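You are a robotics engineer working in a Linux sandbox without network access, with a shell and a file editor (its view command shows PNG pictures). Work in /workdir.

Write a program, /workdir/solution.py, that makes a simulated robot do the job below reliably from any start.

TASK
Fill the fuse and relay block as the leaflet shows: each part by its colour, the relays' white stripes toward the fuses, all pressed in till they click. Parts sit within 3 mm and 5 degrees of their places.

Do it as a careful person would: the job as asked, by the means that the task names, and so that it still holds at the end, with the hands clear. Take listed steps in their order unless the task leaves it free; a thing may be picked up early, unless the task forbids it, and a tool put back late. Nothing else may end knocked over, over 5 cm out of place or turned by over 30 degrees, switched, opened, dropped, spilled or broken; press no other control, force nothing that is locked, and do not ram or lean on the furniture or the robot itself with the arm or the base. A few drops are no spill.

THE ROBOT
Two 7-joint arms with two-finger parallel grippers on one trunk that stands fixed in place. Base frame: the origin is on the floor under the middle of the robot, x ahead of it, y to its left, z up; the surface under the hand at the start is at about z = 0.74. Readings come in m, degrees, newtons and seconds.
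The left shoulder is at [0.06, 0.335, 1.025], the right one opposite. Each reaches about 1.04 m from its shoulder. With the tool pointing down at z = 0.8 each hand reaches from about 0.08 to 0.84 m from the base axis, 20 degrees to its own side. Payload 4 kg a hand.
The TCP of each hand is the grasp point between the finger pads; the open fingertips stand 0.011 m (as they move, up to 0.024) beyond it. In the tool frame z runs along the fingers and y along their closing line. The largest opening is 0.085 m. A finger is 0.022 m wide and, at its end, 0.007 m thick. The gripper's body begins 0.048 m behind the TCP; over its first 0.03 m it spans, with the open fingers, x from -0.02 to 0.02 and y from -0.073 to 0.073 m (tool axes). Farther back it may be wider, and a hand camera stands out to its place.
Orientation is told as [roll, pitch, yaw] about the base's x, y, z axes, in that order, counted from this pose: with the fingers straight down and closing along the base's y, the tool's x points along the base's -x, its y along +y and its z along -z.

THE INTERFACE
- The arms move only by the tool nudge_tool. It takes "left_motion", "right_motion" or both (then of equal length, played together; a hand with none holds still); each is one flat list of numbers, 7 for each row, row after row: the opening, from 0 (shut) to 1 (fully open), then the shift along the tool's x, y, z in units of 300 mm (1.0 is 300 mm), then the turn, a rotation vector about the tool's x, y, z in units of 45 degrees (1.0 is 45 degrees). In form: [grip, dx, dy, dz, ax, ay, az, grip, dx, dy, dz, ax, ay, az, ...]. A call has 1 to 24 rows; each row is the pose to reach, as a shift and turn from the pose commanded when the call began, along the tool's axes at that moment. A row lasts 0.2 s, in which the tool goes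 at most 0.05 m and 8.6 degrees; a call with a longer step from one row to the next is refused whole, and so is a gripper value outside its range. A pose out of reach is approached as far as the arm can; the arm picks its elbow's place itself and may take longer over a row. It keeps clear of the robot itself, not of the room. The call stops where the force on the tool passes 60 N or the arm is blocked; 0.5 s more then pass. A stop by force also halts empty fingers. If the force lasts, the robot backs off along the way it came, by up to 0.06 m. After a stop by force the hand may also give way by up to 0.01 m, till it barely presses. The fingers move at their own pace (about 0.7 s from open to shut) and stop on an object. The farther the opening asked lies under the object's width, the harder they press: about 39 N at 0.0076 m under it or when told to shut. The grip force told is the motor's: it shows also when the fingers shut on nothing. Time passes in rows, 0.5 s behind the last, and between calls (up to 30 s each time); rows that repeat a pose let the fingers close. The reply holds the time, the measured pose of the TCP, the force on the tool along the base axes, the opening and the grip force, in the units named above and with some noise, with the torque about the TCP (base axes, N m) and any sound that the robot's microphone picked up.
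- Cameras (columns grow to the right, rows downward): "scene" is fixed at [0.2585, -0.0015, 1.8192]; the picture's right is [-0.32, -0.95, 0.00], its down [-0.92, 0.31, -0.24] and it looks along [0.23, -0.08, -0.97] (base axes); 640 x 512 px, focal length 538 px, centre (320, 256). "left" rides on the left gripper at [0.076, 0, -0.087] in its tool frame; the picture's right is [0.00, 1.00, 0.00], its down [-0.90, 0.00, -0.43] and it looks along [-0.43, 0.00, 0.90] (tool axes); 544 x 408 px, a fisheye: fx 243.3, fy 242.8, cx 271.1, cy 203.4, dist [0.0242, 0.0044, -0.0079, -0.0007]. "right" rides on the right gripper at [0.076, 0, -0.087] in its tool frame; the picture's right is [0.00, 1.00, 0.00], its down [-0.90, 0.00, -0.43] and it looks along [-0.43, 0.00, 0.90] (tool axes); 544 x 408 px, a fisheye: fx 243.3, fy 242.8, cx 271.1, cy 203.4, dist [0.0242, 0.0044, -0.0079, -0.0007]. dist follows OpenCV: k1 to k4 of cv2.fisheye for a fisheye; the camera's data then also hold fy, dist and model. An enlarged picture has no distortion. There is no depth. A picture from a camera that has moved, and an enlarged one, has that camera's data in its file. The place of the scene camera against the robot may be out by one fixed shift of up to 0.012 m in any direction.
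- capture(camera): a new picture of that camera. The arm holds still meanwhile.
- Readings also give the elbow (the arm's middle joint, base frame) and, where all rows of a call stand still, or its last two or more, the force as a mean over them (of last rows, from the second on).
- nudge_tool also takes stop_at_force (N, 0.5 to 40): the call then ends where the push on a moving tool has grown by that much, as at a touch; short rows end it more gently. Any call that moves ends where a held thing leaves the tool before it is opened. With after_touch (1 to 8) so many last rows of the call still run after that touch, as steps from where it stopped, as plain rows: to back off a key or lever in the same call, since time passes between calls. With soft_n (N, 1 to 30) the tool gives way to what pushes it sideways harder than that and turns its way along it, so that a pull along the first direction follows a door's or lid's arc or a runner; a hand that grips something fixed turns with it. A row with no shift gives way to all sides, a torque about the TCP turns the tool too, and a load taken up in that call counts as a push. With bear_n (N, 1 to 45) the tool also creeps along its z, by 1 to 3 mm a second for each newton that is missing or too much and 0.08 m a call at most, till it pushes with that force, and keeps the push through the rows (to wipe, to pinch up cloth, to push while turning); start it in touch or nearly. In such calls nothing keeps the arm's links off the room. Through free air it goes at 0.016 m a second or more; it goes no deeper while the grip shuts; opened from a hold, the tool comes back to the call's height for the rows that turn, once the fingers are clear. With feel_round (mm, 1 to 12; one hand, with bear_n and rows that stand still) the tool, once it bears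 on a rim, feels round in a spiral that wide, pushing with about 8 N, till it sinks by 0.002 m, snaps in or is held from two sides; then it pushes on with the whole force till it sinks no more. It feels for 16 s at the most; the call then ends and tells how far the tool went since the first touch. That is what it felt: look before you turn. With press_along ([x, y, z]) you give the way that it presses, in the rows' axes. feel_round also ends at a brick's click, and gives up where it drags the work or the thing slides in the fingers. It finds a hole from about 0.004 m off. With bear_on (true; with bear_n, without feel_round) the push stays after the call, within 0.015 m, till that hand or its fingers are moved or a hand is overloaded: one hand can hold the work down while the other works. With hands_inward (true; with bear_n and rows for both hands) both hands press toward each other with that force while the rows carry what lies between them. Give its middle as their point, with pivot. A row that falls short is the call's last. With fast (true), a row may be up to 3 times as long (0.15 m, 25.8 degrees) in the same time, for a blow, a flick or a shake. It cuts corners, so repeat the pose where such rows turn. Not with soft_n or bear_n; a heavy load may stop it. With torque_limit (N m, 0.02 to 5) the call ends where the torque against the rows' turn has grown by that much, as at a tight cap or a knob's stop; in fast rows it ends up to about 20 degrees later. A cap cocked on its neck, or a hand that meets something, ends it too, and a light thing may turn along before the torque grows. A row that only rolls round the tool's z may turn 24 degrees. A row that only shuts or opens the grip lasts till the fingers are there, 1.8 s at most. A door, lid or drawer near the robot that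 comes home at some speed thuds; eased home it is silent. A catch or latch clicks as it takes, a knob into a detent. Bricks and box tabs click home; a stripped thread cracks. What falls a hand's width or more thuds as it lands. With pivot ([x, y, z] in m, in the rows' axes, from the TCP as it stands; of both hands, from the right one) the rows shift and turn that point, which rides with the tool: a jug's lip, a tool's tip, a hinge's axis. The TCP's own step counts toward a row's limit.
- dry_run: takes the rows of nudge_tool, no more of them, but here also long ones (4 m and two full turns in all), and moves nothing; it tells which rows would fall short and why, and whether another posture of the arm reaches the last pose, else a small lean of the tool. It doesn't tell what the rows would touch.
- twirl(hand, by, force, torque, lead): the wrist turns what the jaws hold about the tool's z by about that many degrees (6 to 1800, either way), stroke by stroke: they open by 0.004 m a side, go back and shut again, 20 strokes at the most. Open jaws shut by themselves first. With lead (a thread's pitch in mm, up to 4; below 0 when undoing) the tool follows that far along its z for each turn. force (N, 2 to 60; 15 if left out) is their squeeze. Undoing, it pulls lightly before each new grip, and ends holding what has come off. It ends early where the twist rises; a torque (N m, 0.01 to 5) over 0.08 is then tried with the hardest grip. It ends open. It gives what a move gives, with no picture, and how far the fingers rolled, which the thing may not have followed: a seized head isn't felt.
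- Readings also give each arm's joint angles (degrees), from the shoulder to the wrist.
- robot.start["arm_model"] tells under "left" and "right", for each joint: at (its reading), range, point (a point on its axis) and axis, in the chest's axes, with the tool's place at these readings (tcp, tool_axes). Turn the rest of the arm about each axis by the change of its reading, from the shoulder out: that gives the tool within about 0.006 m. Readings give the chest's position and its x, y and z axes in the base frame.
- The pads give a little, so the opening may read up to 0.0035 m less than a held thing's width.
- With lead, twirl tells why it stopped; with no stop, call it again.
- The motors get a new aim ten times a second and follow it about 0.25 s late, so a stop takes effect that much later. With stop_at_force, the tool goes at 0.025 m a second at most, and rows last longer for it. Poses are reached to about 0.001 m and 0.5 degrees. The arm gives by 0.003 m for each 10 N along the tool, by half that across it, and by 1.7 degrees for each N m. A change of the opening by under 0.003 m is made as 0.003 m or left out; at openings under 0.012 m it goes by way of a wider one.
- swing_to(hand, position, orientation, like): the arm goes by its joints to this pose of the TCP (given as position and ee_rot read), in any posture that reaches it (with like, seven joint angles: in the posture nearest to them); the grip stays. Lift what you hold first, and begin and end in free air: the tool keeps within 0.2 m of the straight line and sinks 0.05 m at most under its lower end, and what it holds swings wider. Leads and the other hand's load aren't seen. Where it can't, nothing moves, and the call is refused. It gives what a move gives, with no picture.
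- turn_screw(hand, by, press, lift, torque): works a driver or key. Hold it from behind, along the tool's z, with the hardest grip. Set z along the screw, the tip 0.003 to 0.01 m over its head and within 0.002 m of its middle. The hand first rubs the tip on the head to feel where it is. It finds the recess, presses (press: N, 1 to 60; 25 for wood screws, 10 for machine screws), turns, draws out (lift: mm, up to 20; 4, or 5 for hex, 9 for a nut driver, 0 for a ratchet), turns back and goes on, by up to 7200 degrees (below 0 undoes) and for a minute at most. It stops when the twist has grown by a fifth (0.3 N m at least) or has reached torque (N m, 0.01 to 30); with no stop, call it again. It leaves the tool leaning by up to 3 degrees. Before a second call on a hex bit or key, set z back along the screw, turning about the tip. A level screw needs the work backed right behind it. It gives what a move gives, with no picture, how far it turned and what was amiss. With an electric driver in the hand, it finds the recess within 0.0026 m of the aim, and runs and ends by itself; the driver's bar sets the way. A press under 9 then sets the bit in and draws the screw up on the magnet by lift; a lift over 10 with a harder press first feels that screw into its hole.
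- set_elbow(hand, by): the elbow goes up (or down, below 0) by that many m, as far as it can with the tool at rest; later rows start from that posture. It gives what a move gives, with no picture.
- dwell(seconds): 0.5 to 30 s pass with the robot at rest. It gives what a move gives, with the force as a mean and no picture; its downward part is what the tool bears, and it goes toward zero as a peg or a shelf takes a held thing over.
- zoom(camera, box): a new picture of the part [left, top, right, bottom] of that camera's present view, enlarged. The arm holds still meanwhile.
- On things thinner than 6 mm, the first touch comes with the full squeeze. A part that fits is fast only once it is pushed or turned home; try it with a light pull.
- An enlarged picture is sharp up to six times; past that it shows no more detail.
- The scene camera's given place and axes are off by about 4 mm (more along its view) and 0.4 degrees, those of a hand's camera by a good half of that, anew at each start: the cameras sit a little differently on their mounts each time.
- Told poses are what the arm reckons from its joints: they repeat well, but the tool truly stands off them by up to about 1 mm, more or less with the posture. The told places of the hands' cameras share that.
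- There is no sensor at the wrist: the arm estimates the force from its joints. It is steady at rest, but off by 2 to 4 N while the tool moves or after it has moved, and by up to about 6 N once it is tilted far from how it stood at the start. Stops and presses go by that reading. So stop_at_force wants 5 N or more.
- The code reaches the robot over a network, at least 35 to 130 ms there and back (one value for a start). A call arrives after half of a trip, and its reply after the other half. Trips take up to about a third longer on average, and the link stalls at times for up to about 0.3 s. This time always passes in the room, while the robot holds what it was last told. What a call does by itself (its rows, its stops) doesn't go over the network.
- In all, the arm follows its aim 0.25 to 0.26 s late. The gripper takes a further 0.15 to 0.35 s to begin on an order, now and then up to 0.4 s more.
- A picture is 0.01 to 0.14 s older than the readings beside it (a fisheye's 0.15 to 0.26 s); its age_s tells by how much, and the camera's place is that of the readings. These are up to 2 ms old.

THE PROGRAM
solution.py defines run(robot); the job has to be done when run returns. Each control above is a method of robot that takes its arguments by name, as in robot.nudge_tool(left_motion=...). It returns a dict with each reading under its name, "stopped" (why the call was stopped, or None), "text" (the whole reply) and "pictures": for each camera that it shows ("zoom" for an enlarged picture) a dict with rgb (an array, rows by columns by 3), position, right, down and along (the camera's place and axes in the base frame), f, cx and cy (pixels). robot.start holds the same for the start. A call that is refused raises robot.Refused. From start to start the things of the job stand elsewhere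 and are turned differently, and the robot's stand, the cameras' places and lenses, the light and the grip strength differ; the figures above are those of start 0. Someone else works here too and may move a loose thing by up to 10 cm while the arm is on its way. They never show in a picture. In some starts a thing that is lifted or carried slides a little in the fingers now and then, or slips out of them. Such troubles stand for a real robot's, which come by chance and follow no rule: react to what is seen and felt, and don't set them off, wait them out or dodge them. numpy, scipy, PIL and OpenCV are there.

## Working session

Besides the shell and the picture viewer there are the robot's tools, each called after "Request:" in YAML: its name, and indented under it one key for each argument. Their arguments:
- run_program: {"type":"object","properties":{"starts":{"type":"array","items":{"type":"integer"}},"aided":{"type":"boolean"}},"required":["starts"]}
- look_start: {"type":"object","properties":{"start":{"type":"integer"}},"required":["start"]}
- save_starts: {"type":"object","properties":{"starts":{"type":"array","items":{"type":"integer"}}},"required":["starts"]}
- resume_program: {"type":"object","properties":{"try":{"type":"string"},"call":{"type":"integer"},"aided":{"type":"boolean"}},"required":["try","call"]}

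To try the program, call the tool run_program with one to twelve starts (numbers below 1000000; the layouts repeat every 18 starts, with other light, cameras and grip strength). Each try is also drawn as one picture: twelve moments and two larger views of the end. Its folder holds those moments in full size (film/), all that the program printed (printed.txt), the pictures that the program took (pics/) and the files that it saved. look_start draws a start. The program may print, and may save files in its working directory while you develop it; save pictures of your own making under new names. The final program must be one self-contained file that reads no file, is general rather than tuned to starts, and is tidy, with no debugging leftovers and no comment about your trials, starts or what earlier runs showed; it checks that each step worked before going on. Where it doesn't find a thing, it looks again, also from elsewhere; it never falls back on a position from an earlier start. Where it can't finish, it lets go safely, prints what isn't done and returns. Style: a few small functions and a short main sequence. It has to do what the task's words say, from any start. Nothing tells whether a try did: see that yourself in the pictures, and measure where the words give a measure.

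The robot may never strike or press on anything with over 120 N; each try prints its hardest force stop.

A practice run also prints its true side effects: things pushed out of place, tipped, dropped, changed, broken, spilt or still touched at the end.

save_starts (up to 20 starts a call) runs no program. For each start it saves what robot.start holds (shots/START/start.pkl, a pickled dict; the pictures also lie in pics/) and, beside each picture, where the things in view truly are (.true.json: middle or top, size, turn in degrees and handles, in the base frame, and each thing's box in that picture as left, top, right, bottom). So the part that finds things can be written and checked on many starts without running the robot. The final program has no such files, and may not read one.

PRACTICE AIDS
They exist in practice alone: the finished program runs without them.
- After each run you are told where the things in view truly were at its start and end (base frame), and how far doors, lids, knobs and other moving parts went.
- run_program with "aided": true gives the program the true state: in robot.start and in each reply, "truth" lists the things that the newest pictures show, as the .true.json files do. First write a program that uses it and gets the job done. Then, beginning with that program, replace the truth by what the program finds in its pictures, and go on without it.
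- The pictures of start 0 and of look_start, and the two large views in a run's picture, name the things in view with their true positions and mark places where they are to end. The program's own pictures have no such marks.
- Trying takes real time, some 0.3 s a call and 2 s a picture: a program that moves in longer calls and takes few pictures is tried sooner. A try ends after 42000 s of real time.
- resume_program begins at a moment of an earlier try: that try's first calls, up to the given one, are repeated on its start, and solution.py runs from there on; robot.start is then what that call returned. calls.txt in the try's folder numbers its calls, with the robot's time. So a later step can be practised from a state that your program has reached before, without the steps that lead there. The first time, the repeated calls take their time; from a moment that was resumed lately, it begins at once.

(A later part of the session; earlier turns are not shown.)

```bash
cd /workdir/dev; sed -n 760,1180p final.py
```

```text
            chosen.append(view)
    return chosen[:most]


def mosaic(views, grid, share, known=()):
    """The mean over all views of some share of their colours, on a grid of points."""
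    total, count = np.zeros(grid.shape[:2]), np.zeros(grid.shape[:2])
    for view in views:
        free = unexplained(view, grid, known)
        if free.any():
            total[free] += share(view.colours(grid[free][None])[0])
            count += free
    return total / np.maximum(count, 1)


def bench(height, pixel):
    x, y = np.meshgrid(np.arange(0.25, 1.0, pixel), np.arange(-0.72, 0.72, pixel))
    return np.dstack([x, y, np.full(x.shape, height)])


def peaks(share, grid, radius, most):
    """The places where a share stands out most over a patch of about that radius."""
    pixels = radius / (grid[0, 1, 0] - grid[0, 0, 0])
    strength = cv2.GaussianBlur(share, (0, 0), pixels) - cv2.GaussianBlur(share, (0, 0), 2.5 * pixels)
    tops = np.flatnonzero((strength == cv2.dilate(strength, np.ones((2 * int(2 * pixels) + 1,) * 2))) & (strength > 0.01))
    return grid.reshape(-1, 3)[tops[np.argsort(-strength.flat[tops])[:most]]]


def find_table(views):
    """The planes that bound the table's top."""
    grid = bench(TABLE, 0.008)
    plain = mosaic(views, grid, lambda colours: likeness(colours, 'table')) > 0.5
    labels = cv2.connectedComponents(cv2.erode(plain.astype(np.uint8), np.ones((3, 3))))[1]
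    sides = ConvexHull(grid[labels == np.bincount(labels[labels > 0]).argmax()][:, :2]).equations
    return np.column_stack([sides[:, :2], np.zeros(len(sides)), -sides[:, 2]])


def find_fixture(thing, views, table, known):
    """Finds the block, a tray or the leaflet; tells whether it did."""
    height, yaws, span = FIXTURES[thing.kind]
    if thing.kind == 'leaflet':
        seeds = apply(known[0].pose, np.array([[0.19, y, height - BLOCK_TOP] for y in (-0.025, 0.08, -0.13)]))
    else:
        grid = bench(height, 0.008)
        share = mosaic(views, grid, lambda colours: likeness(colours, thing.colour), known)
        seeds = peaks(share * (outside(table, grid) < 0), grid, 0.056, 3)
    for seed in seeds:
        near = [view for view in views if view.shows(level_grid(seed, 7, 0.04)).sum() > 5]
        poses, finer = np.array([pose(turn(Z, yaw), height * Z) for yaw in yaws]), []
        for _, T in guesses(thing, poses, near, seed, 0.005, round(span / 0.005), known, most=2) if near else ():
            poses = np.array([pose(turn(Z, yaw) @ T[:3, :3], height * Z) for yaw in np.arange(-4, 4.1, 0.5)])
            finer += guesses(thing, poses, near, T[:3, 3], 0.002, 8, known, most=1)
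        if finer:
            T = max(finer, key=lambda guess: guess[0])[1]
            T = fit(SHAPES[thing.kind], T, near, [0.003, 0.002, 0.002, 0.001, 0.001], FLAT)
            if agreement(SHAPES[thing.kind], T, near, 0.0015) > 0.45 or thing.kind == 'block' and block_marks(near, T):
                thing.pose = T
                return True
    return False


def level_under(points, known):
    """The height of the table, tray or block under each point."""
    levels = np.full(points.shape[:-1], TABLE)
    for thing in known:
        if thing.kind in ('tray', 'block'):
            levels[outside(thing.solids()[0][0][:4], points) < 0] = thing.pose[2, 3]
    return levels


def masks_at(place, known):
    """The known things that no part near a place can stand on."""
    on_block = level_under(place[None], known)[0] > TRAY_TOP + 0.01 and place[2] > BLOCK_TOP
    return [thing for thing in known if thing.kind != 'tray' and not (on_block and thing.kind == 'block')]


def screens(known, place):
    """The solids of the known things that are near enough to a place to hide it."""
    return [solid for thing in known for solid in thing.solids(-0.0005) if outside(solid[0], place) < 0.06]


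def lookalikes(kind, T):
    """Poses in which a part's body fills the same place."""
    turns = {'relay': [turn(Z, roll) for roll in (90, 180, 270)], 'cartridge': [turn(X, 180)]}
    return np.array([T] + [T @ pose(R) for R in turns.get(kind, ())])


def label_shown(T, views):
    """Above zero where a cartridge shows its label at the top and none at the foot; below zero for the reverse."""
    total = 0
    for view, end in itertools.product(views, (1, -1)):
        spots = apply(T, level_grid(end * 0.0147 * Z, 5, 0.001) * [1, 2, 1])
        facing = end * T[:3, 2] @ unit(view.eye - spots[2, 2])
        if facing > 0.1:
            tint = np.linalg.norm(view.colours(spots)[..., :2], axis=2)
            total += end * facing * np.mean(view.shows(spots) * np.clip((0.17 - tint) / 0.08, -1, 1))
    return total / len(views)


def sharpen(part, starts, views, known, slack, axes=np.eye(3), doubt=0):
    """Fits a part from some starting poses; gives its score, agreement and pose.

    A lookalike is taken only if it scores better by `doubt`."""
    shape, place = SHAPES[part.kind], starts[0][:3, 3]
    views, masks = [view.past(screens(known, place)) for view in views], masks_at(place, known)
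    poses = np.array([fit(shape, T, views, [0.002, 0.0012, 0.0008], slack, axes) for T in starts])
    scores = votes(part, np.concatenate([lookalikes(part.kind, T) for T in poses]), views, place, 0.0007, known=masks)
    best = poses[scores.reshape(len(poses), -1).max(1).argmax()]
    poses = np.array([fit(shape, T, views, [0.0008, 0.0005, 0.0004, 0.0003], slack, axes) for T in lookalikes(part.kind, best)])
    scores = votes(part, poses, views, best[:3, 3], 0.0005, known=masks)[:, 0]
    labels = [100 * label_shown(T, views) if part.kind == 'cartridge' else 0 for T in poses]
    best = np.argmax(scores + labels - doubt * (np.arange(len(poses)) > 0))
    return scores[best], agreement(shape, poses[best], views, 0.0008), poses[best]


def locate(part, views, seed, known):
    """A part's score, agreement and pose near a place: lying, standing or, failing that, leaning or sunk in a socket."""
    span = 0.022 if part.kind == 'relay' else 0.016
    levels = np.unique(level_under(level_grid(seed, 3, span), known))
    on_block, found = levels[-1] > TRAY_TOP + 0.01, [(0, 0, None)]
    tries = [(rests(part.kind, levels), LYING, 1),
             (rests(part.kind, levels, (30, 55, 80, 100, 125, 150), 30, 20), LEANING, 0.92)]
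    if on_block:
        tries.insert(0, (rests(part.kind, [BLOCK_TOP - 0.007], (0, 180)), IN_SOCKET, 1))
    for poses, slack, credit in tries:
        starts = guesses(part, poses, views, seed, 0.002, int(span / 0.002), masks_at(seed, known))
        if starts[0][0] > 80:
            score, edges, T = sharpen(part, [T for _, T in starts], views, known, slack)
            found.append((credit * score, edges, T))
        if slack is LYING and not 0.2 < max(edges for _, edges, _ in found) < 0.75:
            break
    return max(found, key=lambda guess: guess[0])


def search_fingers(part, T, views, axes):
    """A held part's score, agreement and pose, however far it has slid or turned between the pads."""
    guess = sharpen(part, [T], views, (), IN_HAND, axes, doubt=DOUBT)
    if guess[1] >= 0.75:
        return guess
    steps = np.arange(-0.012, 0.0121, 0.002)
    poses = np.array([pose(turn(axes[:, 1], angle) @ T[:3, :3], T[:3, 3] + axes @ [x, 0, z])
                      for angle in range(-30, 31, 10) for x in steps for z in steps])
    scores = votes(part, poses, views, T[:3, 3], 0.001)[:, 0]
    other = sharpen(part, poses[np.argsort(-scores)[:12]], views, (), IN_HAND, axes, doubt=DOUBT)
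    return other if merit(other) > 1.05 * merit(guess) else guess


def pose_in_fingers(part, T, view, tool):
    """A held part's pose. One picture tells little of depth and tilt, so these change only as far as it clearly shows."""
    def worth(P):
        shift, twist = gap(T, P)
        change = min(0.03, 15 * np.linalg.norm(shift)) + 8 * abs(shift @ ray) + min(0.15, 0.025 * abs(twist @ closing))
        return agreement(shape, P, [view], 0.0003, creases=0.5) - change

    def refit(P, reaches, aside, depth, tilt):
        return fit(shape, P, [view], reaches, (aside, 0.0007, depth, 1, tilt, 1), np.column_stack([across, closing, ray]))
    shape, closing, fine = SHAPES[part.kind], tool[:3, 1], [0.0008, 0.0005, 0.0004, 0.0003]
    across = unit(np.cross(closing, T[:3, 3] - view.eye))
    ray, loose = np.cross(across, closing), search_fingers(part, T, [view], tool[:3, :3])[2]
    T = max(lookalikes(part.kind, T), key=lambda P: np.trace(P[:3, :3].T @ loose[:3, :3]))
    still = refit(T, [0.002, 0.0012, 0.0008], 2e-5, 2e-5, 0.02)
    slid = max([refit(still, fine, 0.001, 2e-5, 0.02)]
               + [refit(shifted(still, by * across), fine, 0.001, 0.004, 0.02) for by in np.linspace(-0.009, 0.009, 17)], key=worth)
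    turned = [refit(pose(turn(closing, by) @ slid[:3, :3], slid[:3, 3]), [0.0006] + fine[1:], 0.004, 0.004, 8) for by in (0, -4, 4)]
    return max([slid, loose, *turned], key=worth)


def merit(guess):
    """How good a guess is: nothing, unless both the colours and the outline fit."""
    score, edges, _ = guess
    return score * edges if score > 130 and edges > 0.45 else 0


def rivals(part):
    """The sorts of parts that may be taken for this one, with its own."""
    colours = ('black', 'grey') if part.colour in ('black', 'grey') else (part.colour,)
    return sorted({(kind, colour) for kind in PLAN for colour in PLAN[kind] if colour in colours})


def seeds_of(colour, views, table, known, most):
    """Places that show a part's colour or, for one with none, anything that is neither table nor tray."""
    def shares(paints, grid, masks):
        return mosaic(views, grid, lambda colours: sum(likeness(colours, paint) for paint in paints), masks)
    paints = {'white': ['white', 'red', 'yellow'], 'black': ['brass'], 'grey': ['brass']}.get(colour, [colour])
    grid, others = bench(TABLE + 0.014, 0.003), [thing for thing in known if thing.kind != 'tray']
    if colour in ('black', 'grey'):
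        share = np.where(level_under(grid, known) > TABLE, shares(['plain'], grid, others),
                         mosaic(views, grid, lambda colours: 1 - likeness(colours, 'table'), known))
    else:
        share = shares(paints, grid, others)
    seeds = peaks(share * (outside(table, grid) < -0.01), grid, 0.009, most + 4 * (colour in ('black', 'grey')))
    grid = bench(BLOCK_TOP + 0.01, 0.003)
    share = shares(paints, grid, [thing for thing in others if thing.kind != 'block'])
    return [*seeds, *peaks(share * (level_under(grid, known) > TRAY_TOP + 0.01), grid, 0.009, 2)]


def find_parts(parts, views, table, known, hints=()):
    """Gives a pose to each of these parts that shows in the views. `hints` are parts with the places where they last were."""
    for colours in ('brown', 'blue', 'green', 'pink', 'orange', 'yellow', 'red', 'white', 'black grey'):
        group, sightings = [part for part in parts if part.colour in colours.split()], []
        seeds = seeds_of(group[0].colour, views, table, known, len(group) + 2) if group else []
        seeds += [spot for part, spot in hints if part in group and all(np.linalg.norm((spot - seed)[:2]) > 0.01 for seed in seeds)]
        for seed in seeds:
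            near = views_of(views, seed, known)
            found = {sort: locate(Thing(*sort), near, seed, known) for sort in {(part.kind, part.colour) for part in group} if near}
            if any(merit(guess) for guess in found.values()):
                sightings.append((max(found.values(), key=merit), [found[part.kind, part.colour] for part in group]))
        taken, distinct = [thing.pose[:3, 3] for thing in known if thing.kind in PLAN], []
        for (_, _, T), row in sorted(sightings, key=lambda sighting: -merit(sighting[0])):
            if all(np.linalg.norm(T[:3, 3] - other) > 0.014 for other in taken):
                taken.append(T[:3, 3])
                distinct.append(row)
        merits = np.reshape([[merit(guess) for guess in row] for row in distinct], (len(distinct), len(group)))
        for row, column in zip(*linear_sum_assignment(merits, maximize=True)):
            if merits[row, column]:
                group[column].pose = distinct[row][column][2]
                known = known + [group[column]]


def block_marks(views, T):
    """For each view that shows the block well: points of its face, the pixels where they show and the scale there."""
    shape, marks = SHAPES['block'], []
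    levels = np.array([pose(T[:3, :3], height * Z) for height in BLOCK_TOP + np.linspace(-0.012, 0.012, 9)])
    for view in views:
        if view.shows(apply(T, shape.points)).mean() > 0.25:
            seen = guesses(Thing('block', 'black'), levels, [view], T[:3, 3], 0.0015, 9)[0][1]
            seen = fit(shape, seen, [view], [0.002, 0.0015, 0.001, 0.001, 0.0006, 0.0004, 0.0004], (0.005,) * 3 + (1,) * 3)
            points = shape.points[view.shows(apply(seen, shape.points))][::5]
            if agreement(shape, seen, [view]) > 0.6:
                marks.append((view, points, view.project(apply(seen, points)), view.scale(apply(seen, points))[:, None]))
    return marks


def calibrate(arm, views, block):
    """Finds how the camera truly sits on the hand, from the block seen with the hand turned several ways.

    Gives the block's pose as that camera has it."""
    def block_at(x):
        return block.pose @ motion(np.array([*x[6:8], 0, 0, 0, x[8]]))

    def misses(x):
        T, errors = block_at(x), [x / spread / 3]
        for view, points, pixels, scale in marks:
            view.adjust(motion(x))
            errors.append(1000 * ((view.project(apply(T, points)) - pixels) / scale).ravel())
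        return np.concatenate(errors)
    x, spread = np.zeros(9), np.array([0.003] * 3 + [0.3] * 3 + [0.01, 0.01, 1])
    white = np.median([view.white for view in views], 0)
    for _ in range(2):
        marks = block_marks(views, block_at(x))
        x = least_squares(misses, x, x_scale=spread, loss='soft_l1', f_scale=0.3).x
        for view in views:
            view.adjust(motion(x), white)
    if len(marks) < 4 or np.abs(misses(x)).mean() > 0.5:
        raise Trouble('the pictures of the block do not agree')
    arm.mount, arm.white = motion(x), white
    return block_at(x)


# ---------------------------------------------------------------- planning grasps

SPREAD = 0.002
LEEWAY = 0.0025
REGRASP = 6.0
SEAT_HEIGHTS = {'relay': 0.0135, 'blade': 0.011, 'cartridge': 0.0035, 'plug': 0.013}
PIN_GRIPS = {'relay': 0.011, 'blade': 0.012, 'cartridge': 0.0}
STABLE = {'relay': [(0, 0), (90, 0), (90, 90), (90, 180), (90, 270)], 'blade': [(90, 90), (90, 270)],
          'cartridge': [(0, 0), (90, 0), (90, 90), (90, 180), (90, 270)], 'plug': [(90, 90), (90, 270)]}
TRUNK = box((-200, 170), 450, (0, 1100))


class Grasps:
    """Ways to hold a part: the tool's poses in the part's frame, the widths held and a cost for a poor hold."""

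    def __init__(self, poses, widths, flaws):
        self.poses, self.widths, self.flaws = np.array(poses), np.array(widths), np.array(flaws)
        turns = self.poses[:, :3, :3].reshape(-1, 9).round(4) + 0
        _, self.samples, self.sample_of = np.unique(turns, axis=0, return_index=True, return_inverse=True)


def overlap(kind, grasp, width):
    """The area (mm²) on which a pad meets a part's body, and how far (mm) its middle lies off the body's."""
    half = BODIES[kind][0][0][1::2, 3].copy()
    closing = np.abs(grasp[:3, 1]).argmax()
    steps = [np.linspace(-0.95, 0.95, 20) * h if k != closing else [0] for k, h in enumerate(half)]
    face = np.stack(np.meshgrid(*steps), -1).reshape(-1, 3)
    x, _, z = apply(inverse(grasp), face).T
    held = face[(np.abs(x) < 0.011) & (z < tip_reach(width)) & (z > tip_reach(width) - 0.0375)]
    return len(held) * 1e4 * half.prod() / half[closing], 1000 * np.linalg.norm(held.sum(0) * [1, 1, 0.3]) / max(len(held), 1)


@functools.cache
def grasps_of(kind):
    half, found = BODIES[kind][0][0][1::2, 3], []
    for closing, angle in itertools.product(range(3 if kind in PIN_GRIPS else 2), np.arange(0, 360, 7.5)):
        pins = PIN_GRIPS[kind] if closing == 2 else 0
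        width, y = 2 * half[closing] + pins, np.eye(3)[closing]
        z = turn(y, angle) @ np.roll(y, 1)
        x, sides = np.cross(y, z), np.delete(np.eye(3), closing, 0)
        tips = [np.append(np.sign(z @ side + 1e-6) * (half @ side - 0.011 * abs(x @ side) - depths), 0)
                for side in sides for depths in [np.array([-7, -3, 1.2, 3.5, 6.5, 9.5, 13, 17]) / 1000]]
        for tip in itertools.product(*tips):
            grasp = pose(np.column_stack([x, y, z]), tip @ sides - tip_reach(width) * z - pins / 2 * y)
            area, off = overlap(kind, grasp, width)
            if area > 30 and apply(inverse(grasp), SHAPES[kind].corners)[:, 2].min() > -0.033:
                flaw = 100 / area + off / 8 + 400 * pins
                found += [(grasp, width, flaw), (grasp @ pose(turn(Z, 180)), width, flaw)]
    return Grasps(*zip(*found))


def grasp_costs(grasps, places, arm, obstacles, rough=False, margin=PLANNED):
    """The cost of each grasp with the part in each place; infinite where the hand collides or cannot reach.

    With `rough`, one grasp stands for all that are turned alike."""
    samples = places[:, None] @ grasps.poses[grasps.samples]
    slope, skew = -samples[..., 2, 2], np.abs(samples[..., 2, 1])
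    usable = (slope > 0.33) & (skew < 0.75) & (samples[..., 1, 3] * arm.side > -0.3)
    strain = np.full(usable.shape, np.inf, np.float32)
    strain[usable] = arm.chain.strain(samples[usable], 0.12, margin) + (1 - slope + skew)[usable]
    if rough:
        usable = np.isfinite(strain)
        strain[usable] += np.where(clearance(hand_solids(0.04), samples[usable], obstacles) > 0.005, 0, np.inf)
    costs = strain[:, grasps.sample_of]
    heights, height_of = np.unique(places[:, 2].round(5) + 0, axis=0, return_inverse=True)
    for width in np.unique(grasps.widths):
        hand, same = hand_solids(width, SPREAD), np.flatnonzero(grasps.widths == width)
        corners = np.column_stack([Shape(hand, 1).corners, np.ones(8 * len(hand))])
        gaps = np.float32([(height @ grasps.poses[same] @ corners.T).min(1) - TABLE for height in heights])[height_of]
        if not rough:
            k, j = np.nonzero(np.isfinite(costs[:, same]) & (gaps > 0))
            gaps[k, j] = np.minimum(gaps[k, j], clearance(hand, places[k] @ grasps.poses[same[j]], obstacles))
            k, j = k[gaps[k, j] > 0], j[gaps[k, j] > 0]
            exact = arm.chain.strain(places[k] @ grasps.poses[same[j]], 0.12, NEEDED + 0.5)
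            costs[k, same[j]] = np.maximum(costs[k, same[j]], exact)
        costs[:, same] += np.where(gaps > 0.0004, 0.0006 / gaps.clip(0.0004, 0.006), np.inf)
    return costs


def seats_of(kind, number, block_pose):
    place = (*np.divide(SOCKETS[kind][number], 1000), SEAT_HEIGHTS[kind])
    return np.array([block_pose @ pose(turn(Z, yaw), place) for yaw in ((0,) if kind == 'relay' else (0, 180))])


def staging_places(kind, things, table):
    """Poses in which a part can be set down on free spots of the table, to be taken anew."""
    solids, places = [solid for thing in things for solid in thing.solids()], []
    for y in (-0.3, -0.15, 0, 0.15, 0.3):
        spots = np.array([(x, y + dy, TABLE + 0.002) for x in np.arange(0.35, 0.56, 0.02) for dy in (-0.05, -0.025, 0, 0.025, 0.05)])
        room = np.min([outside(planes, spots) for planes in [planes for planes, _ in solids]], 0)
        room = np.minimum(room, -outside(table, spots) - 0.01)
        best = (room.clip(0, 0.07) - 0.1 * np.abs(spots[:, 0] - 0.42) - 0.05 * np.abs(spots[:, 1] - y)).argmax()
        for (tilt, roll), yaw in itertools.product(STABLE[kind] if room[best] > 0.036 else (), range(0, 360, 30)):
            R = turn(Z, yaw) @ turn(Y, tilt) @ turn(Z, roll)
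            places.append(pose(R, (*spots[best, :2], TABLE - (SHAPES[kind].corners @ R[2]).min())))
    return np.array(places).reshape(-1, 4, 4)


def solids_of(things):
    return [TRUNK] + [solid for thing in things for solid in thing.solids()]


def fingertips(top, yaws, tilts, width=0):
    """Poses of the tool in which the lowest edge or the ends of the fingers touch a point."""
    tools = [upright(yaw, top, tilt) for yaw in yaws for tilt in tilts]
    return np.array([shifted(G, 0.011 * np.sign(G[2, 0].round(3)) * G[:3, 0] - tip_reach(width) * G[:3, 2]) for G in tools])


def single(grasp, width):
    return Grasps([grasp], [width], [0])


def suits(arm, grasp, width, place, obstacles):
    """Whether an arm can hold a part so in a place."""
    return np.isfinite(grasp_costs(single(grasp, width), place[None], arm, obstacles, margin=NEEDED + 0.5)[0, 0])


class Planner:
    """Works out how a part gets to its seat: at once, or set down and taken anew once or twice on the way."""

    def __init__(self, part, seats, arms, things, table):
        self.part, self.seats, self.arms, self.things, self.table = part, seats, arms, things, table
        self.grasps, self.obstacles = grasps_of(part.kind), solids_of(things)
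        self.places, self.rests = seats, np.zeros(len(seats))
        self.puts = list(self.costs(seats) + self.grasps.flaws + 2 * (1 + (seats[0] @ self.grasps.poses)[:, 2, 2]))

    def costs(self, places, rough=False):
        return np.stack([grasp_costs(self.grasps, places, arm, self.obstacles, rough) for arm in self.arms], 1)

    def onward(self):
        """For each arm and grasp, the cost of the best way on to the seat."""
        return functools.reduce(np.minimum, (put + rest for put, rest in zip(self.puts, self.rests)))

    def add_stops(self):
        if len(self.places) == len(self.seats):
            stops = staging_places(self.part.kind, self.things, self.table)
            for first in range(0, len(stops), 30):
                self.puts += list(self.costs(stops[first:first + 30], rough=True).astype(np.float16))
            self.places = np.concatenate([self.seats, stops])
            for _ in range(2):
                onward = self.onward() + self.grasps.flaws + REGRASP
                self.rests = np.append(self.rests[:len(self.seats)], [(put + onward).min() for put in self.puts[len(self.seats):]])

    def first_step(self):
        """The arm, grasp and width to take the part with and the place to carry it to, or None."""
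        take = self.costs(self.part.pose[None])[0] + self.grasps.flaws
        for missed in self.part.misses + [(self.part.pose @ grasp)[:3, :3] for grasp in self.part.detours[1:]]:
            take += 5 * (np.einsum('nij,ij->n', self.part.pose[:3, :3] @ self.grasps.poses[:, :3, :3], missed) > 2.75)
        if np.isfinite(take).any() and (take + self.onward()).min() > REGRASP + 4:
            self.add_stops()
        total = take + self.onward()
        arm, grasp = np.unravel_index(total.argmin(), total.shape)
        place = self.places[np.argmin([put[arm, grasp] for put in self.puts] + self.rests)]
        if np.isfinite(total.min()):
            return self.arms[arm], self.grasps.poses[grasp], self.grasps.widths[grasp], place

    def place_for(self, arm, grasp, width):
        """Where to carry the part to as it is held now, or None."""
        for _ in range(2):
            total = self.rests + grasp_costs(single(grasp, width), pose(place=LEEWAY * Z) @ self.places, arm, self.obstacles)[:, 0]
            if np.isfinite(total.min()):
                return self.places[total.argmin()]
```

```bash
cd /workdir/dev; sed -n 1180,1612p final.py
```

```text
                return self.places[total.argmin()]
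            self.add_stops()

    def drag(self):
        """The arm, its pose and the shift to drag a part by its top to where it can be taken, or None."""
        T, body = self.part.pose, BODIES[self.part.kind]
        top = T[:3, 3] + Z * (body[0][0][1::2, 3] @ np.abs(T[2, :3]))
        tools = fingertips(top, range(0, 360, 15), (0, 15, 30, -15, -30))
        touches, best = Grasps(inverse(T) @ tools, np.zeros(len(tools)), np.zeros(len(tools))), (np.inf, None)
        tight = min(clearance(body, T[None], self.obstacles)[0], 0) - 0.0007
        for length, heading in itertools.product((0.015, 0.03, 0.05, 0.08, 0.12), range(0, 360, 15)):
            shift = length * turn(Z, heading) @ X
            path = line(T, shifted(T, shift), 3 + int(length / 0.012))
            rub = max(0, tight - clearance(body, path, self.obstacles).min())
            cost = 30 * length + 5 * (rub > 0) + 1000 * rub
            if (rub < 0.012 and cost + 1.5 < best[0] and np.ptp(level_under(path[:, :3, 3], self.things)) == 0
                    and outside(self.table, path[-1, :3, 3]) < -0.04):
                holds = np.array([grasp_costs(touches, path, arm, self.obstacles).max(0) for arm in self.arms])
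                cost += holds.min() + (self.costs(path[-1:]) + self.grasps.flaws).min()
                arm, touch = np.unravel_index(holds.argmin(), holds.shape)
                if cost < best[0]:
                    best = cost, (self.arms[arm], tools[touch], shift)
        return best[1]


# ---------------------------------------------------------------- the workplace

CRUISE = 0.9
HOVER = 0.045
ENTERED = {'relay': 0.0077, 'blade': 0.0086, 'cartridge': 0.0074, 'plug': 0.0083}  # heights over the seat
STATIONS = np.array([(0.48, 0.5), (0.68, 0.42), (0.52, 0.35), (0.68, 0.27), (0.45, 0.2), (0.65, 0.13), (0.5, 0.06), (0.6, -0.01)])


class Workplace:
    """The arms and all that is known of the things on the table."""

    def __init__(self, robot):
        self.arms = [Arm(robot, 'left'), Arm(robot, 'right')]
        self.block = Thing('block', 'black')
        self.fixtures = [self.block, Thing('tray', 'tan'), Thing('tray', 'tan'), Thing('leaflet', 'white')]
        self.parts = [Thing(kind, colour) for kind in PLAN for colour in PLAN[kind]]
        self.table, self.surveys, self.in_doubt = None, 0, True
        self.mishaps = Trouble, robot.Refused, ValueError

    def empty(self, kind):
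        """The numbers of a kind's sockets that are not yet filled."""
        filled = [part.socket for part in self.parts if part.seated and part.kind == kind]
        return [number for number in range(len(PLAN[kind])) if number not in filled]

    def loose(self):
        return [part for part in self.parts if not part.seated]

    def known(self, but=None):
        return [thing for thing in self.fixtures + self.parts if thing.pose is not None and thing is not but]

    def planner(self, part, number):
        return Planner(part, seats_of(part.kind, number, self.block.pose), self.arms, self.known(part), self.table)


def safe_path(place, arm, goal, load):
    """A path that rises, crosses over everything and comes down on the goal."""
    obstacles, hand = solids_of(place.known())[1:], hand_solids(max(arm.width, arm.opening)) + list(load)
    found = []
    for height in (CRUISE, CRUISE + 0.07):
        ends = [shifted(T, max(0, height - T[2, 3]) * Z) for T in (arm.pose, goal)]
        inward = [np.minimum(T[:3, 3], [0.56, 1, 2]) for T in ends]
        for via in ([], inward, None, [(0.48, 0.2 * arm.side, height + 0.03)]):
            across = arm.route(*ends, via)
            probes = across[::27]
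            room = clearance(hand, probes, obstacles, 0.02) if obstacles else np.ones(1)
            strained = (np.isinf(arm.chain.postures(probes, PLANNED)[1].min(1)) | (clearance(hand, probes, [TRUNK]) < 0))[2:].mean()
            path = np.concatenate([line(arm.pose, ends[0]), across, line(ends[1], goal)])
            if room.min() > 0.015 and not strained:
                return path
            found.append((room.min() < min(0.005, room[0], room[-1]) - 0.001, strained, -room.min(), path))
    tight, _, _, path = min(found, key=lambda way: way[:3])
    if tight:
        raise Trouble('no free way')
    return path


def travel(place, arm, goal, load=()):
    """Takes a hand through free air to a pose, with the other hand out of the way."""
    for other in place.arms:
        if other is not arm and not other.at(other.home, 0.05, 180) and goal is not arm.home:
            travel(place, other, other.home)
    if not arm.chain.reaches(goal):
        raise Trouble('out of reach')
    for attempt in range(4):
        if arm.at(goal) or load and not arm.holds():
            return
        if arm.contorted():
            arm.follow(safe_path(place, arm, arm.home, load))
            arm.swing(arm.home)
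        elif attempt == 2 and arm.pose[2, 3] > CRUISE - 0.01:
            arm.swing(shifted(goal, max(0, CRUISE + 0.06 - goal[2, 3]) * Z))
        stopped = arm.move(goal, pace=0.02) if arm.at(goal, 0.03, 12) else arm.follow(safe_path(place, arm, goal, load))
        if 'force' in str(stopped):
            raise Trouble('the hand met something on its way')
    if not arm.at(goal):
        raise Trouble('the arm does not get there')


def tour(place, arm):
    """Pictures of the table from stations on an arm's side, which lie a little elsewhere each time."""
    views = []
    arm.grip(WIDEST)
    for x, y in STATIONS + np.array([(0, 0), (-0.04, 0.03), (-0.02, -0.04)][place.surveys % 3]):
        station = upright(-90 * arm.side, (x, y * arm.side, 1.0))
        if np.isfinite(arm.chain.strain(station[None], 0)[0]):
            travel(place, arm, station)
            views += [arm.look(np.array([ahead, (y + 0.05) * arm.side, TABLE]), 0.13) for ahead in (0.4, 0.6, 0.8)]
    return views


def circle_block(place, arm):
    """Pictures of the block with the hand turned well to either side."""
    views, middle = [], apply(place.block.pose, np.array([0, -0.024, 0]))
    for yaw, back, aside in ((-170, 0.03, 0.08), (-20, 0.1, 0.02)):
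        wanted = upright(yaw * arm.side, middle + [-back, aside * arm.side, 0.16])
        nearer = line(wanted, upright(yaw * arm.side, (0.45, 0.25 * arm.side, wanted[2, 3])), 20)
        travel(place, arm, nearer[(arm.chain.strain(nearer, 0) + np.linspace(0, 4, 20)).argmin()])
        views += [arm.look(middle + y * Y, 0.11) for y in (-0.07, 0.07)]
    return views


def find_block(place, seen):
    """Finds the table and the block in each arm's views, and sets both cameras right by the block."""
    block = Thing('block', 'black')
    place.table = find_table(seen[0] + seen[1])
    if not find_fixture(block, seen[0] + seen[1], place.table, []):
        raise Trouble('the block is not found')
    place.block.pose = block.pose
    find_fixture(place.fixtures[-1], seen[0] + seen[1], place.table, [block])
    poses = []
    for arm, own in zip(place.arms[::-1], seen[::-1]):
        own += circle_block(place, arm)
        poses.append(calibrate(arm, own, block))
    place.block.pose = line(*poses, 3)[1]


def survey(place):
    """Looks the whole table over and finds all that is not yet in its seat."""
    seen = [tour(place, arm) for arm in place.arms]
    place.surveys += 1
    if not any(part.seated for part in place.parts):
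        find_block(place, seen)
    views, loose = seen[0] + seen[1], place.loose()
    for number, fixture in enumerate(place.fixtures[1:], 1):
        find_fixture(fixture, views, place.table, [thing for thing in place.fixtures[:number] if thing.pose is not None])
    hints = [(part, part.pose[:3, 3]) for part in loose if part.pose is not None]
    for part in loose:
        part.pose = None
    find_parts(loose, views, place.table, place.known(), hints)
    place.in_doubt = False


def confirm(place, part, views):
    """Sets a loose part's pose right from close pictures; tells whether it is still about there."""
    known, seed = place.known(part), part.pose[:3, 3]
    level = np.abs(part.pose[2, :3]).max() > np.cos(np.radians(3)) and seed[2] < BLOCK_TOP
    guess = sharpen(part, [part.pose], views, known, LYING if level else LEANING, doubt=DOUBT)
    if (guess[1] < 0.75 or not merit(guess)) and part.tries < 5:
        others = {sort: locate(Thing(*sort), views, seed, known) for sort in rivals(part)}
        sort = max(others, key=lambda sort: merit(others[sort]))
        if merit(others[sort]) > 1.1 * merit(guess):
            guess = others[sort] if sort == (part.kind, part.colour) else (0, 0, None)
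    if merit(guess) or guess[0] > 50 and guess[1] > 0.65:
        part.pose = guess[2]
    return part.pose is guess[2]


# ---------------------------------------------------------------- handling a part

def inspect(place, arm, part, tool):
    """Brings the hand over a part and checks on the way down where it truly is."""
    views, part.tries = [], part.tries + 1
    part.misses.append(tool[:3, :3])
    for height in (HOVER + 0.05, HOVER):
        travel(place, arm, shifted(tool, height * Z))
        views.append(arm.look(part.pose[:3, 3], 0.038))
    part.misses.pop()
    if not confirm(place, part, views):
        raise Trouble(f'the {part} is gone')


def take(place, arm, part, grasp, width):
    """Picks a part up; tells whether it did, or whether the part lay otherwise than planned."""
    before, obstacles = part.pose, solids_of(place.known(part))
    room = clearance(hand_solids(width, SPREAD + 0.003), (before @ grasp)[None], obstacles)[0]
    arm.grip(width + 2 * SPREAD + np.clip(0.004 + 2 * room, 0.0005, 0.006))
    inspect(place, arm, part, before @ grasp)
    tool, (shift, twist) = part.pose @ grasp, gap(before, part.pose)
    if np.linalg.norm(shift) > 0.008 or np.linalg.norm(twist) > 10:
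        return False
    if not suits(arm, grasp, width, shifted(part.pose, 0.0007 * Z), obstacles):
        part.misses.append(tool[:3, :3])
        return False
    arm.move(shifted(tool, 0.03 * Z), pace=0.015)
    arm.settle(shifted(tool, 0.03 * Z))
    arm.move(tool, pace=0.005, stop_at_force=10)
    if arm.pose[2, 3] < tool[2, 3] + 0.0025:
        arm.grip(0)
    pins = PIN_GRIPS.get(part.kind, 0) * abs(grasp[2, 1])
    if not -0.005 - pins < arm.width - width < 0.003 or arm.opening:
        part.misses.append(tool[:3, :3])
        let_go(arm, max(width, arm.width))
        raise Trouble(f'no hold on the {part}')
    part.held, part.pose = inverse(arm.pose) @ part.pose @ pose(place=np.clip(arm.width - width, -pins, 0) / 2 * Z), None
    arm.rise(HOVER, pace=0.01)
    return True


def let_go(arm, width):
    arm.grip(width + 2 * SPREAD + 0.001)
    arm.rise(HOVER, pace=0.01)


def check_hold(place, arm, part):
    """Finds how a part now sits between the fingers, where it may have slid or turned."""
    if not arm.holds():
        raise Trouble(f'the {part} slipped out')
    before = arm.pose @ part.held
    view = arm.look(before[:3, 3], 0.036).past([block_mask(place)])
    T = pose_in_fingers(part, before, view, arm.pose)
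    if agreement(SHAPES[part.kind], T, [view], 0.0008) < 0.45:
        raise Trouble(f'the {part} does not show in the fingers')
    part.held = inverse(arm.pose) @ T


def carry(place, arm, part, number, target):
    """Carries a held part to just over a place that suits the way it is held; gives that place."""
    for checks in range(5):
        grasp, width = inverse(part.held), arm.width - LEEWAY
        if not suits(arm, grasp, width, shifted(target, LEEWAY * Z), solids_of(place.known())):
            target = place.planner(part, number).place_for(arm, grasp, width)
        if target is None:
            break
        if checks and arm.at(target @ grasp, 0.055, 22):
            return target
        travel(place, arm, shifted(target @ grasp, (HOVER - 0.01) * Z), part.load())
        check_hold(place, arm, part)
    raise Trouble(f'the {part} sits badly in the fingers')


def set_down(arm, part, target):
    tool = target @ inverse(part.held)
    arm.settle(shifted(tool, 0.012 * Z))
    arm.move(shifted(tool, -0.0005 * Z), pace=0.003, stop_at_force=7)
    part.left_at(target)
    let_go(arm, arm.width + 0.003)


def block_mask(place):
    return placed(box(85, (-169, 121), (-45, -0.5)), place.block.pose)


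def refined_seat(place, arm, part, seat):
    """The seat as the camera sees it from where the hand is now."""
    view = arm.look(seat[:3, 3], 0.07).past([placed(solid, arm.pose) for solid in part.load()]
                                            + [solid for other in place.parts if other.seated for solid in other.solids(0.001)])
    fits = []
    for shift in sorted(level_grid(np.zeros(3), 3, 0.0018).reshape(-1, 3), key=np.linalg.norm):
        T = fit(SHAPES['block'], shifted(place.block.pose, shift), [view], [0.001, 0.001, 0.0005, 0.0003], SLIGHT)
        fits.append((agreement(SHAPES['block'], T, [view]), T))
        if fits[-1][0] > 0.75:
            break
    edges, T = max(fits, key=lambda found: found[0])
    return T @ inverse(place.block.pose) @ seat if edges > 0.4 else seat


def insert(place, arm, part, seat):
    """Leads a held part into its socket, pushes it in as far as the fingers can and lets go."""
    aim, clicks = refined_seat(place, arm, part, seat), arm.clicks

    def above(height):
        return shifted(aim @ inverse(part.held), height * Z)

    def entered():
        return arm.clicks > clicks or arm.pose[2, 3] < above(ENTERED[part.kind])[2, 3]
    for attempt in range(3):
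        arm.settle(above(0.016))
        check_hold(place, arm, part)
        arm.settle(above(0.015))
        calm = arm.force
        arm.move(above(0.007), pace=0.003)
        if attempt and not entered():
            arm.bear(12, np.zeros((3, 3)), feel_round=3)
        for force in (8, 15, 22, 30):
            if arm.clicks == clicks and arm.holds() and (force < 20 or entered()):
                arm.push(force, calm)
        arm.ease(calm)
        if arm.clicks == clicks:
            check_hold(place, arm, part)
        if entered():
            part.left_at(seat)
            part.seated = arm.clicks > clicks
            return let_go(arm, arm.width + 0.001)
        arm.rise(0.008)
    raise Trouble(f'the {part} does not find its socket')


def press(place, arm, part):
    """Presses a part that stands in its socket home and square with the fingertips; a plug beside its wires."""
    width, step = (0.025, 180) if part.kind == 'plug' else (0, 45)
    top = BODIES[part.kind][0][0][5, 3] * Z
    tools = fingertips(top, range(90, 450, step), (0,) if part.seated else (0, 8, -8, 15, -15), width)
    touches, obstacles = Grasps(tools, [width] * len(tools), np.zeros(len(tools))), solids_of(place.known(part))
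    costs = np.array([grasp_costs(touches, part.pose[None], each, obstacles)[0] + (each is not arm) for each in place.arms])
    costs += 30 * np.abs(tools[:, 2, 0]) + np.abs(tools[:, 0, 0] * tools[:, 1, 0])
    if np.isinf(costs.min()):
        return
    best, tool = np.unravel_index(costs.argmin(), costs.shape)
    arm, tool = place.arms[best], part.pose @ tools[tool]
    arm.grip(width)
    travel(place, arm, shifted(tool, HOVER * Z))
    arm.settle(shifted(tool, 0.02 * Z))
    clicks, calm = arm.clicks, arm.force
    arm.move(shifted(tool, -0.003 * Z), pace=0.005, stop_at_force=8)
    for force in (10, 20, 32, 45):
        part.seated |= arm.clicks > clicks
        x, y, z = gap(tool, arm.pose)[0]
        if np.hypot(x, y) < 0.004 and -0.002 < z < 0.01 and (force < 40 or not part.seated):
            arm.push(force, calm)
    if not part.seated and arm.clicks == clicks and arm.force[2] > 40:
        arm.play([(-0.001 * k * Z, np.zeros(3)) for k in (2, 4, 6, 6, 6)])
    arm.ease(calm)
    arm.rise(HOVER)
    part.seated |= arm.clicks > clicks


def advance(place, part, number, arm, grasp, width, target):
    """Takes a part one step on its way: to its seat, or to a spot where it can be taken better."""
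    if not take(place, arm, part, grasp, width):
        return
    part.detours.append(grasp)
    reached = carry(place, arm, part, number, target)
    if reached[2, 3] < BLOCK_TOP:
        set_down(arm, part, reached)
        if reached is target:
            part.detours.pop()
        return
    part.socket = number
    insert(place, arm, part, reached)
    press(place, arm, part)
    if not part.seated:
        raise Trouble(f'the {part} is not home')


def drag(place, part, arm, tool, shift):
    """Draws a part that cannot be taken where it lies into the open, with the fingertips on its top."""
    before = part.pose
    arm.grip(0.05)
    inspect(place, arm, part, tool)
    if np.linalg.norm(gap(before, part.pose)[0]) < 0.005:
        tool = shifted(tool, gap(before, part.pose)[0])
        arm.grip(0)
        arm.settle(shifted(tool, 0.015 * Z))
        arm.move(shifted(tool, -0.004 * Z), pace=0.003, stop_at_force=5)
        arm.bear(6, np.linspace(0 * shift, shift, int(np.linalg.norm(shift) / 0.004) + 3))
        arm.rise(HOVER)
        part.pose = shifted(part.pose, shift)
        arm.grip(0.05)
        inspect(place, arm, part, shifted(tool, shift))


def put_away(place, arm, part):
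    """Sets a held part down gently on a free spot, however it sits in the fingers."""
    spots = staging_places(part.kind, place.known(), place.table)[:, :3, 3]
    tools = np.array([pose(turn(Z, yaw) @ arm.pose[:3, :3], spot + (HOVER + 0.03) * Z)
                      for spot in np.unique(spots * [1, 1, 0], axis=0) + TABLE * Z for yaw in range(0, 360, 20)])
    room = clearance(hand_solids(arm.width) + part.load(), pose(place=-HOVER * Z) @ tools, solids_of(place.known()))
    travel(place, arm, tools[(arm.chain.strain(tools, 0.1) - 1000 * room).argmin()], part.load())
    arm.move(shifted(arm.pose, -(HOVER + 0.02) * Z), pace=0.005, stop_at_force=7)
    part.held = None
    let_go(arm, arm.width + 0.006)


def work_on(place, kind):
    """Does the next possible step for the empty sockets of one kind, first with any part that lies on the block."""
    found, stuck = [part for part in place.loose() if part.pose is not None], []
    jobs = [(part, number) for number in place.empty(kind) for part in found if (part.kind, part.colour) == (kind, PLAN[kind][number])]
    for part, number in sorted(jobs, key=lambda job: (job[0].tries // 3, job[0].pose[2, 3] < BLOCK_TOP)):
        planner = place.planner(part, number)
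        if clearance(BODIES[kind], planner.seats, solids_of(other for other in found if other is not part)).min() > 0.002:
            stuck.append(planner)
            step = planner.first_step()
            if step:
                return advance(place, part, number, *step)
    for planner in stuck:
        way = planner.drag()
        if way:
            return drag(place, planner.part, *way)
    raise Trouble(f'no way to take a {kind}' if jobs else f'a {kind} is not found')


def empty_hands(place):
    for part in place.parts:
        for arm in place.arms:
            if part.held is not None and arm.holds():
                put_away(place, arm, part)
        part.held = None


def fill(place, kind):
    """Fills all sockets of one kind. Where a step goes wrong, the table is looked over anew."""
    troubles = 0
    for _ in range(6 * len(PLAN[kind]) + 10):
        if not place.empty(kind) or troubles > 9:
            return
        try:
            if place.in_doubt:
                empty_hands(place)
                survey(place)
            work_on(place, kind)
        except place.mishaps as trouble:
            print(trouble)
            place.in_doubt, troubles = True, troubles + 1


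def run(robot):
    place = Workplace(robot)
    for kind in 2 * list(PLAN):
        fill(place, kind)
    try:
        empty_hands(place)
        for arm in place.arms:
            travel(place, arm, arm.home)
    except place.mishaps as trouble:
        print(trouble)
    for kind in PLAN:
        for number in place.empty(kind):
            print(f'Not done: the {PLAN[kind][number]} {kind} in socket {number + 1} of its row.')
```

```bash
cd /workdir/dev; cat z_debug.py | head -220; cat stats.py
```

```text
import pickle as _pickle, builtins as _b, time as _time
np.set_printoptions(precision=3, suppress=True, linewidth=250)
_N = [0]
def log(*a):
    with open('log.txt', 'a') as f: _b.print(*a, file=f)
def print(*a):
    log('!!', *a); _b.print(*a)
    if isinstance(a[0], ValueError):
        import traceback; log(traceback.format_exc())
def shown(g): return (np.asarray(g[0]) * 1e3).round(1), np.asarray(g[1]).round(1)
def keep(tag, part, views, T, T0, **more):
    _N[0] += 1; log('   #%d' % _N[0])
    with open('shots.pkl', 'ab') as f:
        _pickle.dump(dict(n=_N[0], tag=tag, kind=part.kind, colour=part.colour, T=T, T0=T0, views=[dict(
            rgb=cv2.imencode('.jpg', np.clip(np.exp(v.image * 1e-4) - 24.5, 0, 255).astype('uint8'), [1, 97])[1], pose=v.pose, f=v.f, centre=v.centre, white=v.white, blockers=v.blockers) for v in views], **more), f)
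def packed(views): return [dict(rgb=cv2.imencode('.jpg', np.clip(np.exp(v.image * 1e-4) - 24.5, 0, 255).astype('uint8'), [1, 97])[1], pose=v.pose, f=v.f, centre=v.centre, white=v.white, blockers=v.blockers) for v in views]
_S = [0]; _TRUTH = [None]
def dump(place, views):
    _S[0] += 1
    _pickle.dump(dict(views=packed(views), table=place.table, truth=_TRUTH[0], things=[(t.kind, t.colour, t.pose, t.seated) for t in place.fixtures + place.parts]), open('survey%d.pkl' % _S[0], 'wb'))
def heard(arm, reply):
    if reply.get('truth'): _TRUTH[0] = reply['truth']
    if 'zoom' in reply.get('pictures', {}) and not hasattr(arm, 'told'): arm.told = log('zoomkeys', list(reply))
    if reply.get('heard') and reply['heard'] != 'snap': log('HEARD', reply['heard'])
    elif reply.get('heard') and 'zoom' in reply.get('pictures', {}): log('HEARD in zoom', reply['heard'])
def truly(arm, T):
    t = _TRUTH[0] or []
    t = t['things'] if isinstance(t, dict) else t
    t = [x for x in t if np.linalg.norm(np.array(x.get('centre', [0, 0, 0]))[:2] - T[:2, 3]) < 0.015]
    return 'true %s %s %s' % (((t[0]['centre'] - T[:3, 3]) * 1e3).round(1), t[0]['yaw'], t[0].get('tilt')) if t else ''
def usage():
    import resource; r = resource.getrusage(0); return '%dMB %ds' % (r.ru_maxrss // 1000, r.ru_utime + r.ru_stime)
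import sys,glob,re,numpy as np,collections
run=int(sys.argv[1])
for d in sorted(glob.glob(f'/workdir/runs/{run:03d}_*')):
    L=open(d+'/log.txt').read().split('\n'); c=collections.Counter(l.split()[0] for l in L if l.strip())
    tilt=[int(l.split()[-1]) for l in L if l.startswith(' home') and 'true' in l]
    print(d.split('start')[1],*(f'{k}:{c[k]}' for k in ('survey','drag','down','in','feel','press','travel','route','!!')),'tilts',sorted(tilt)[-4:],[l for l in L if l.startswith('END')])
```

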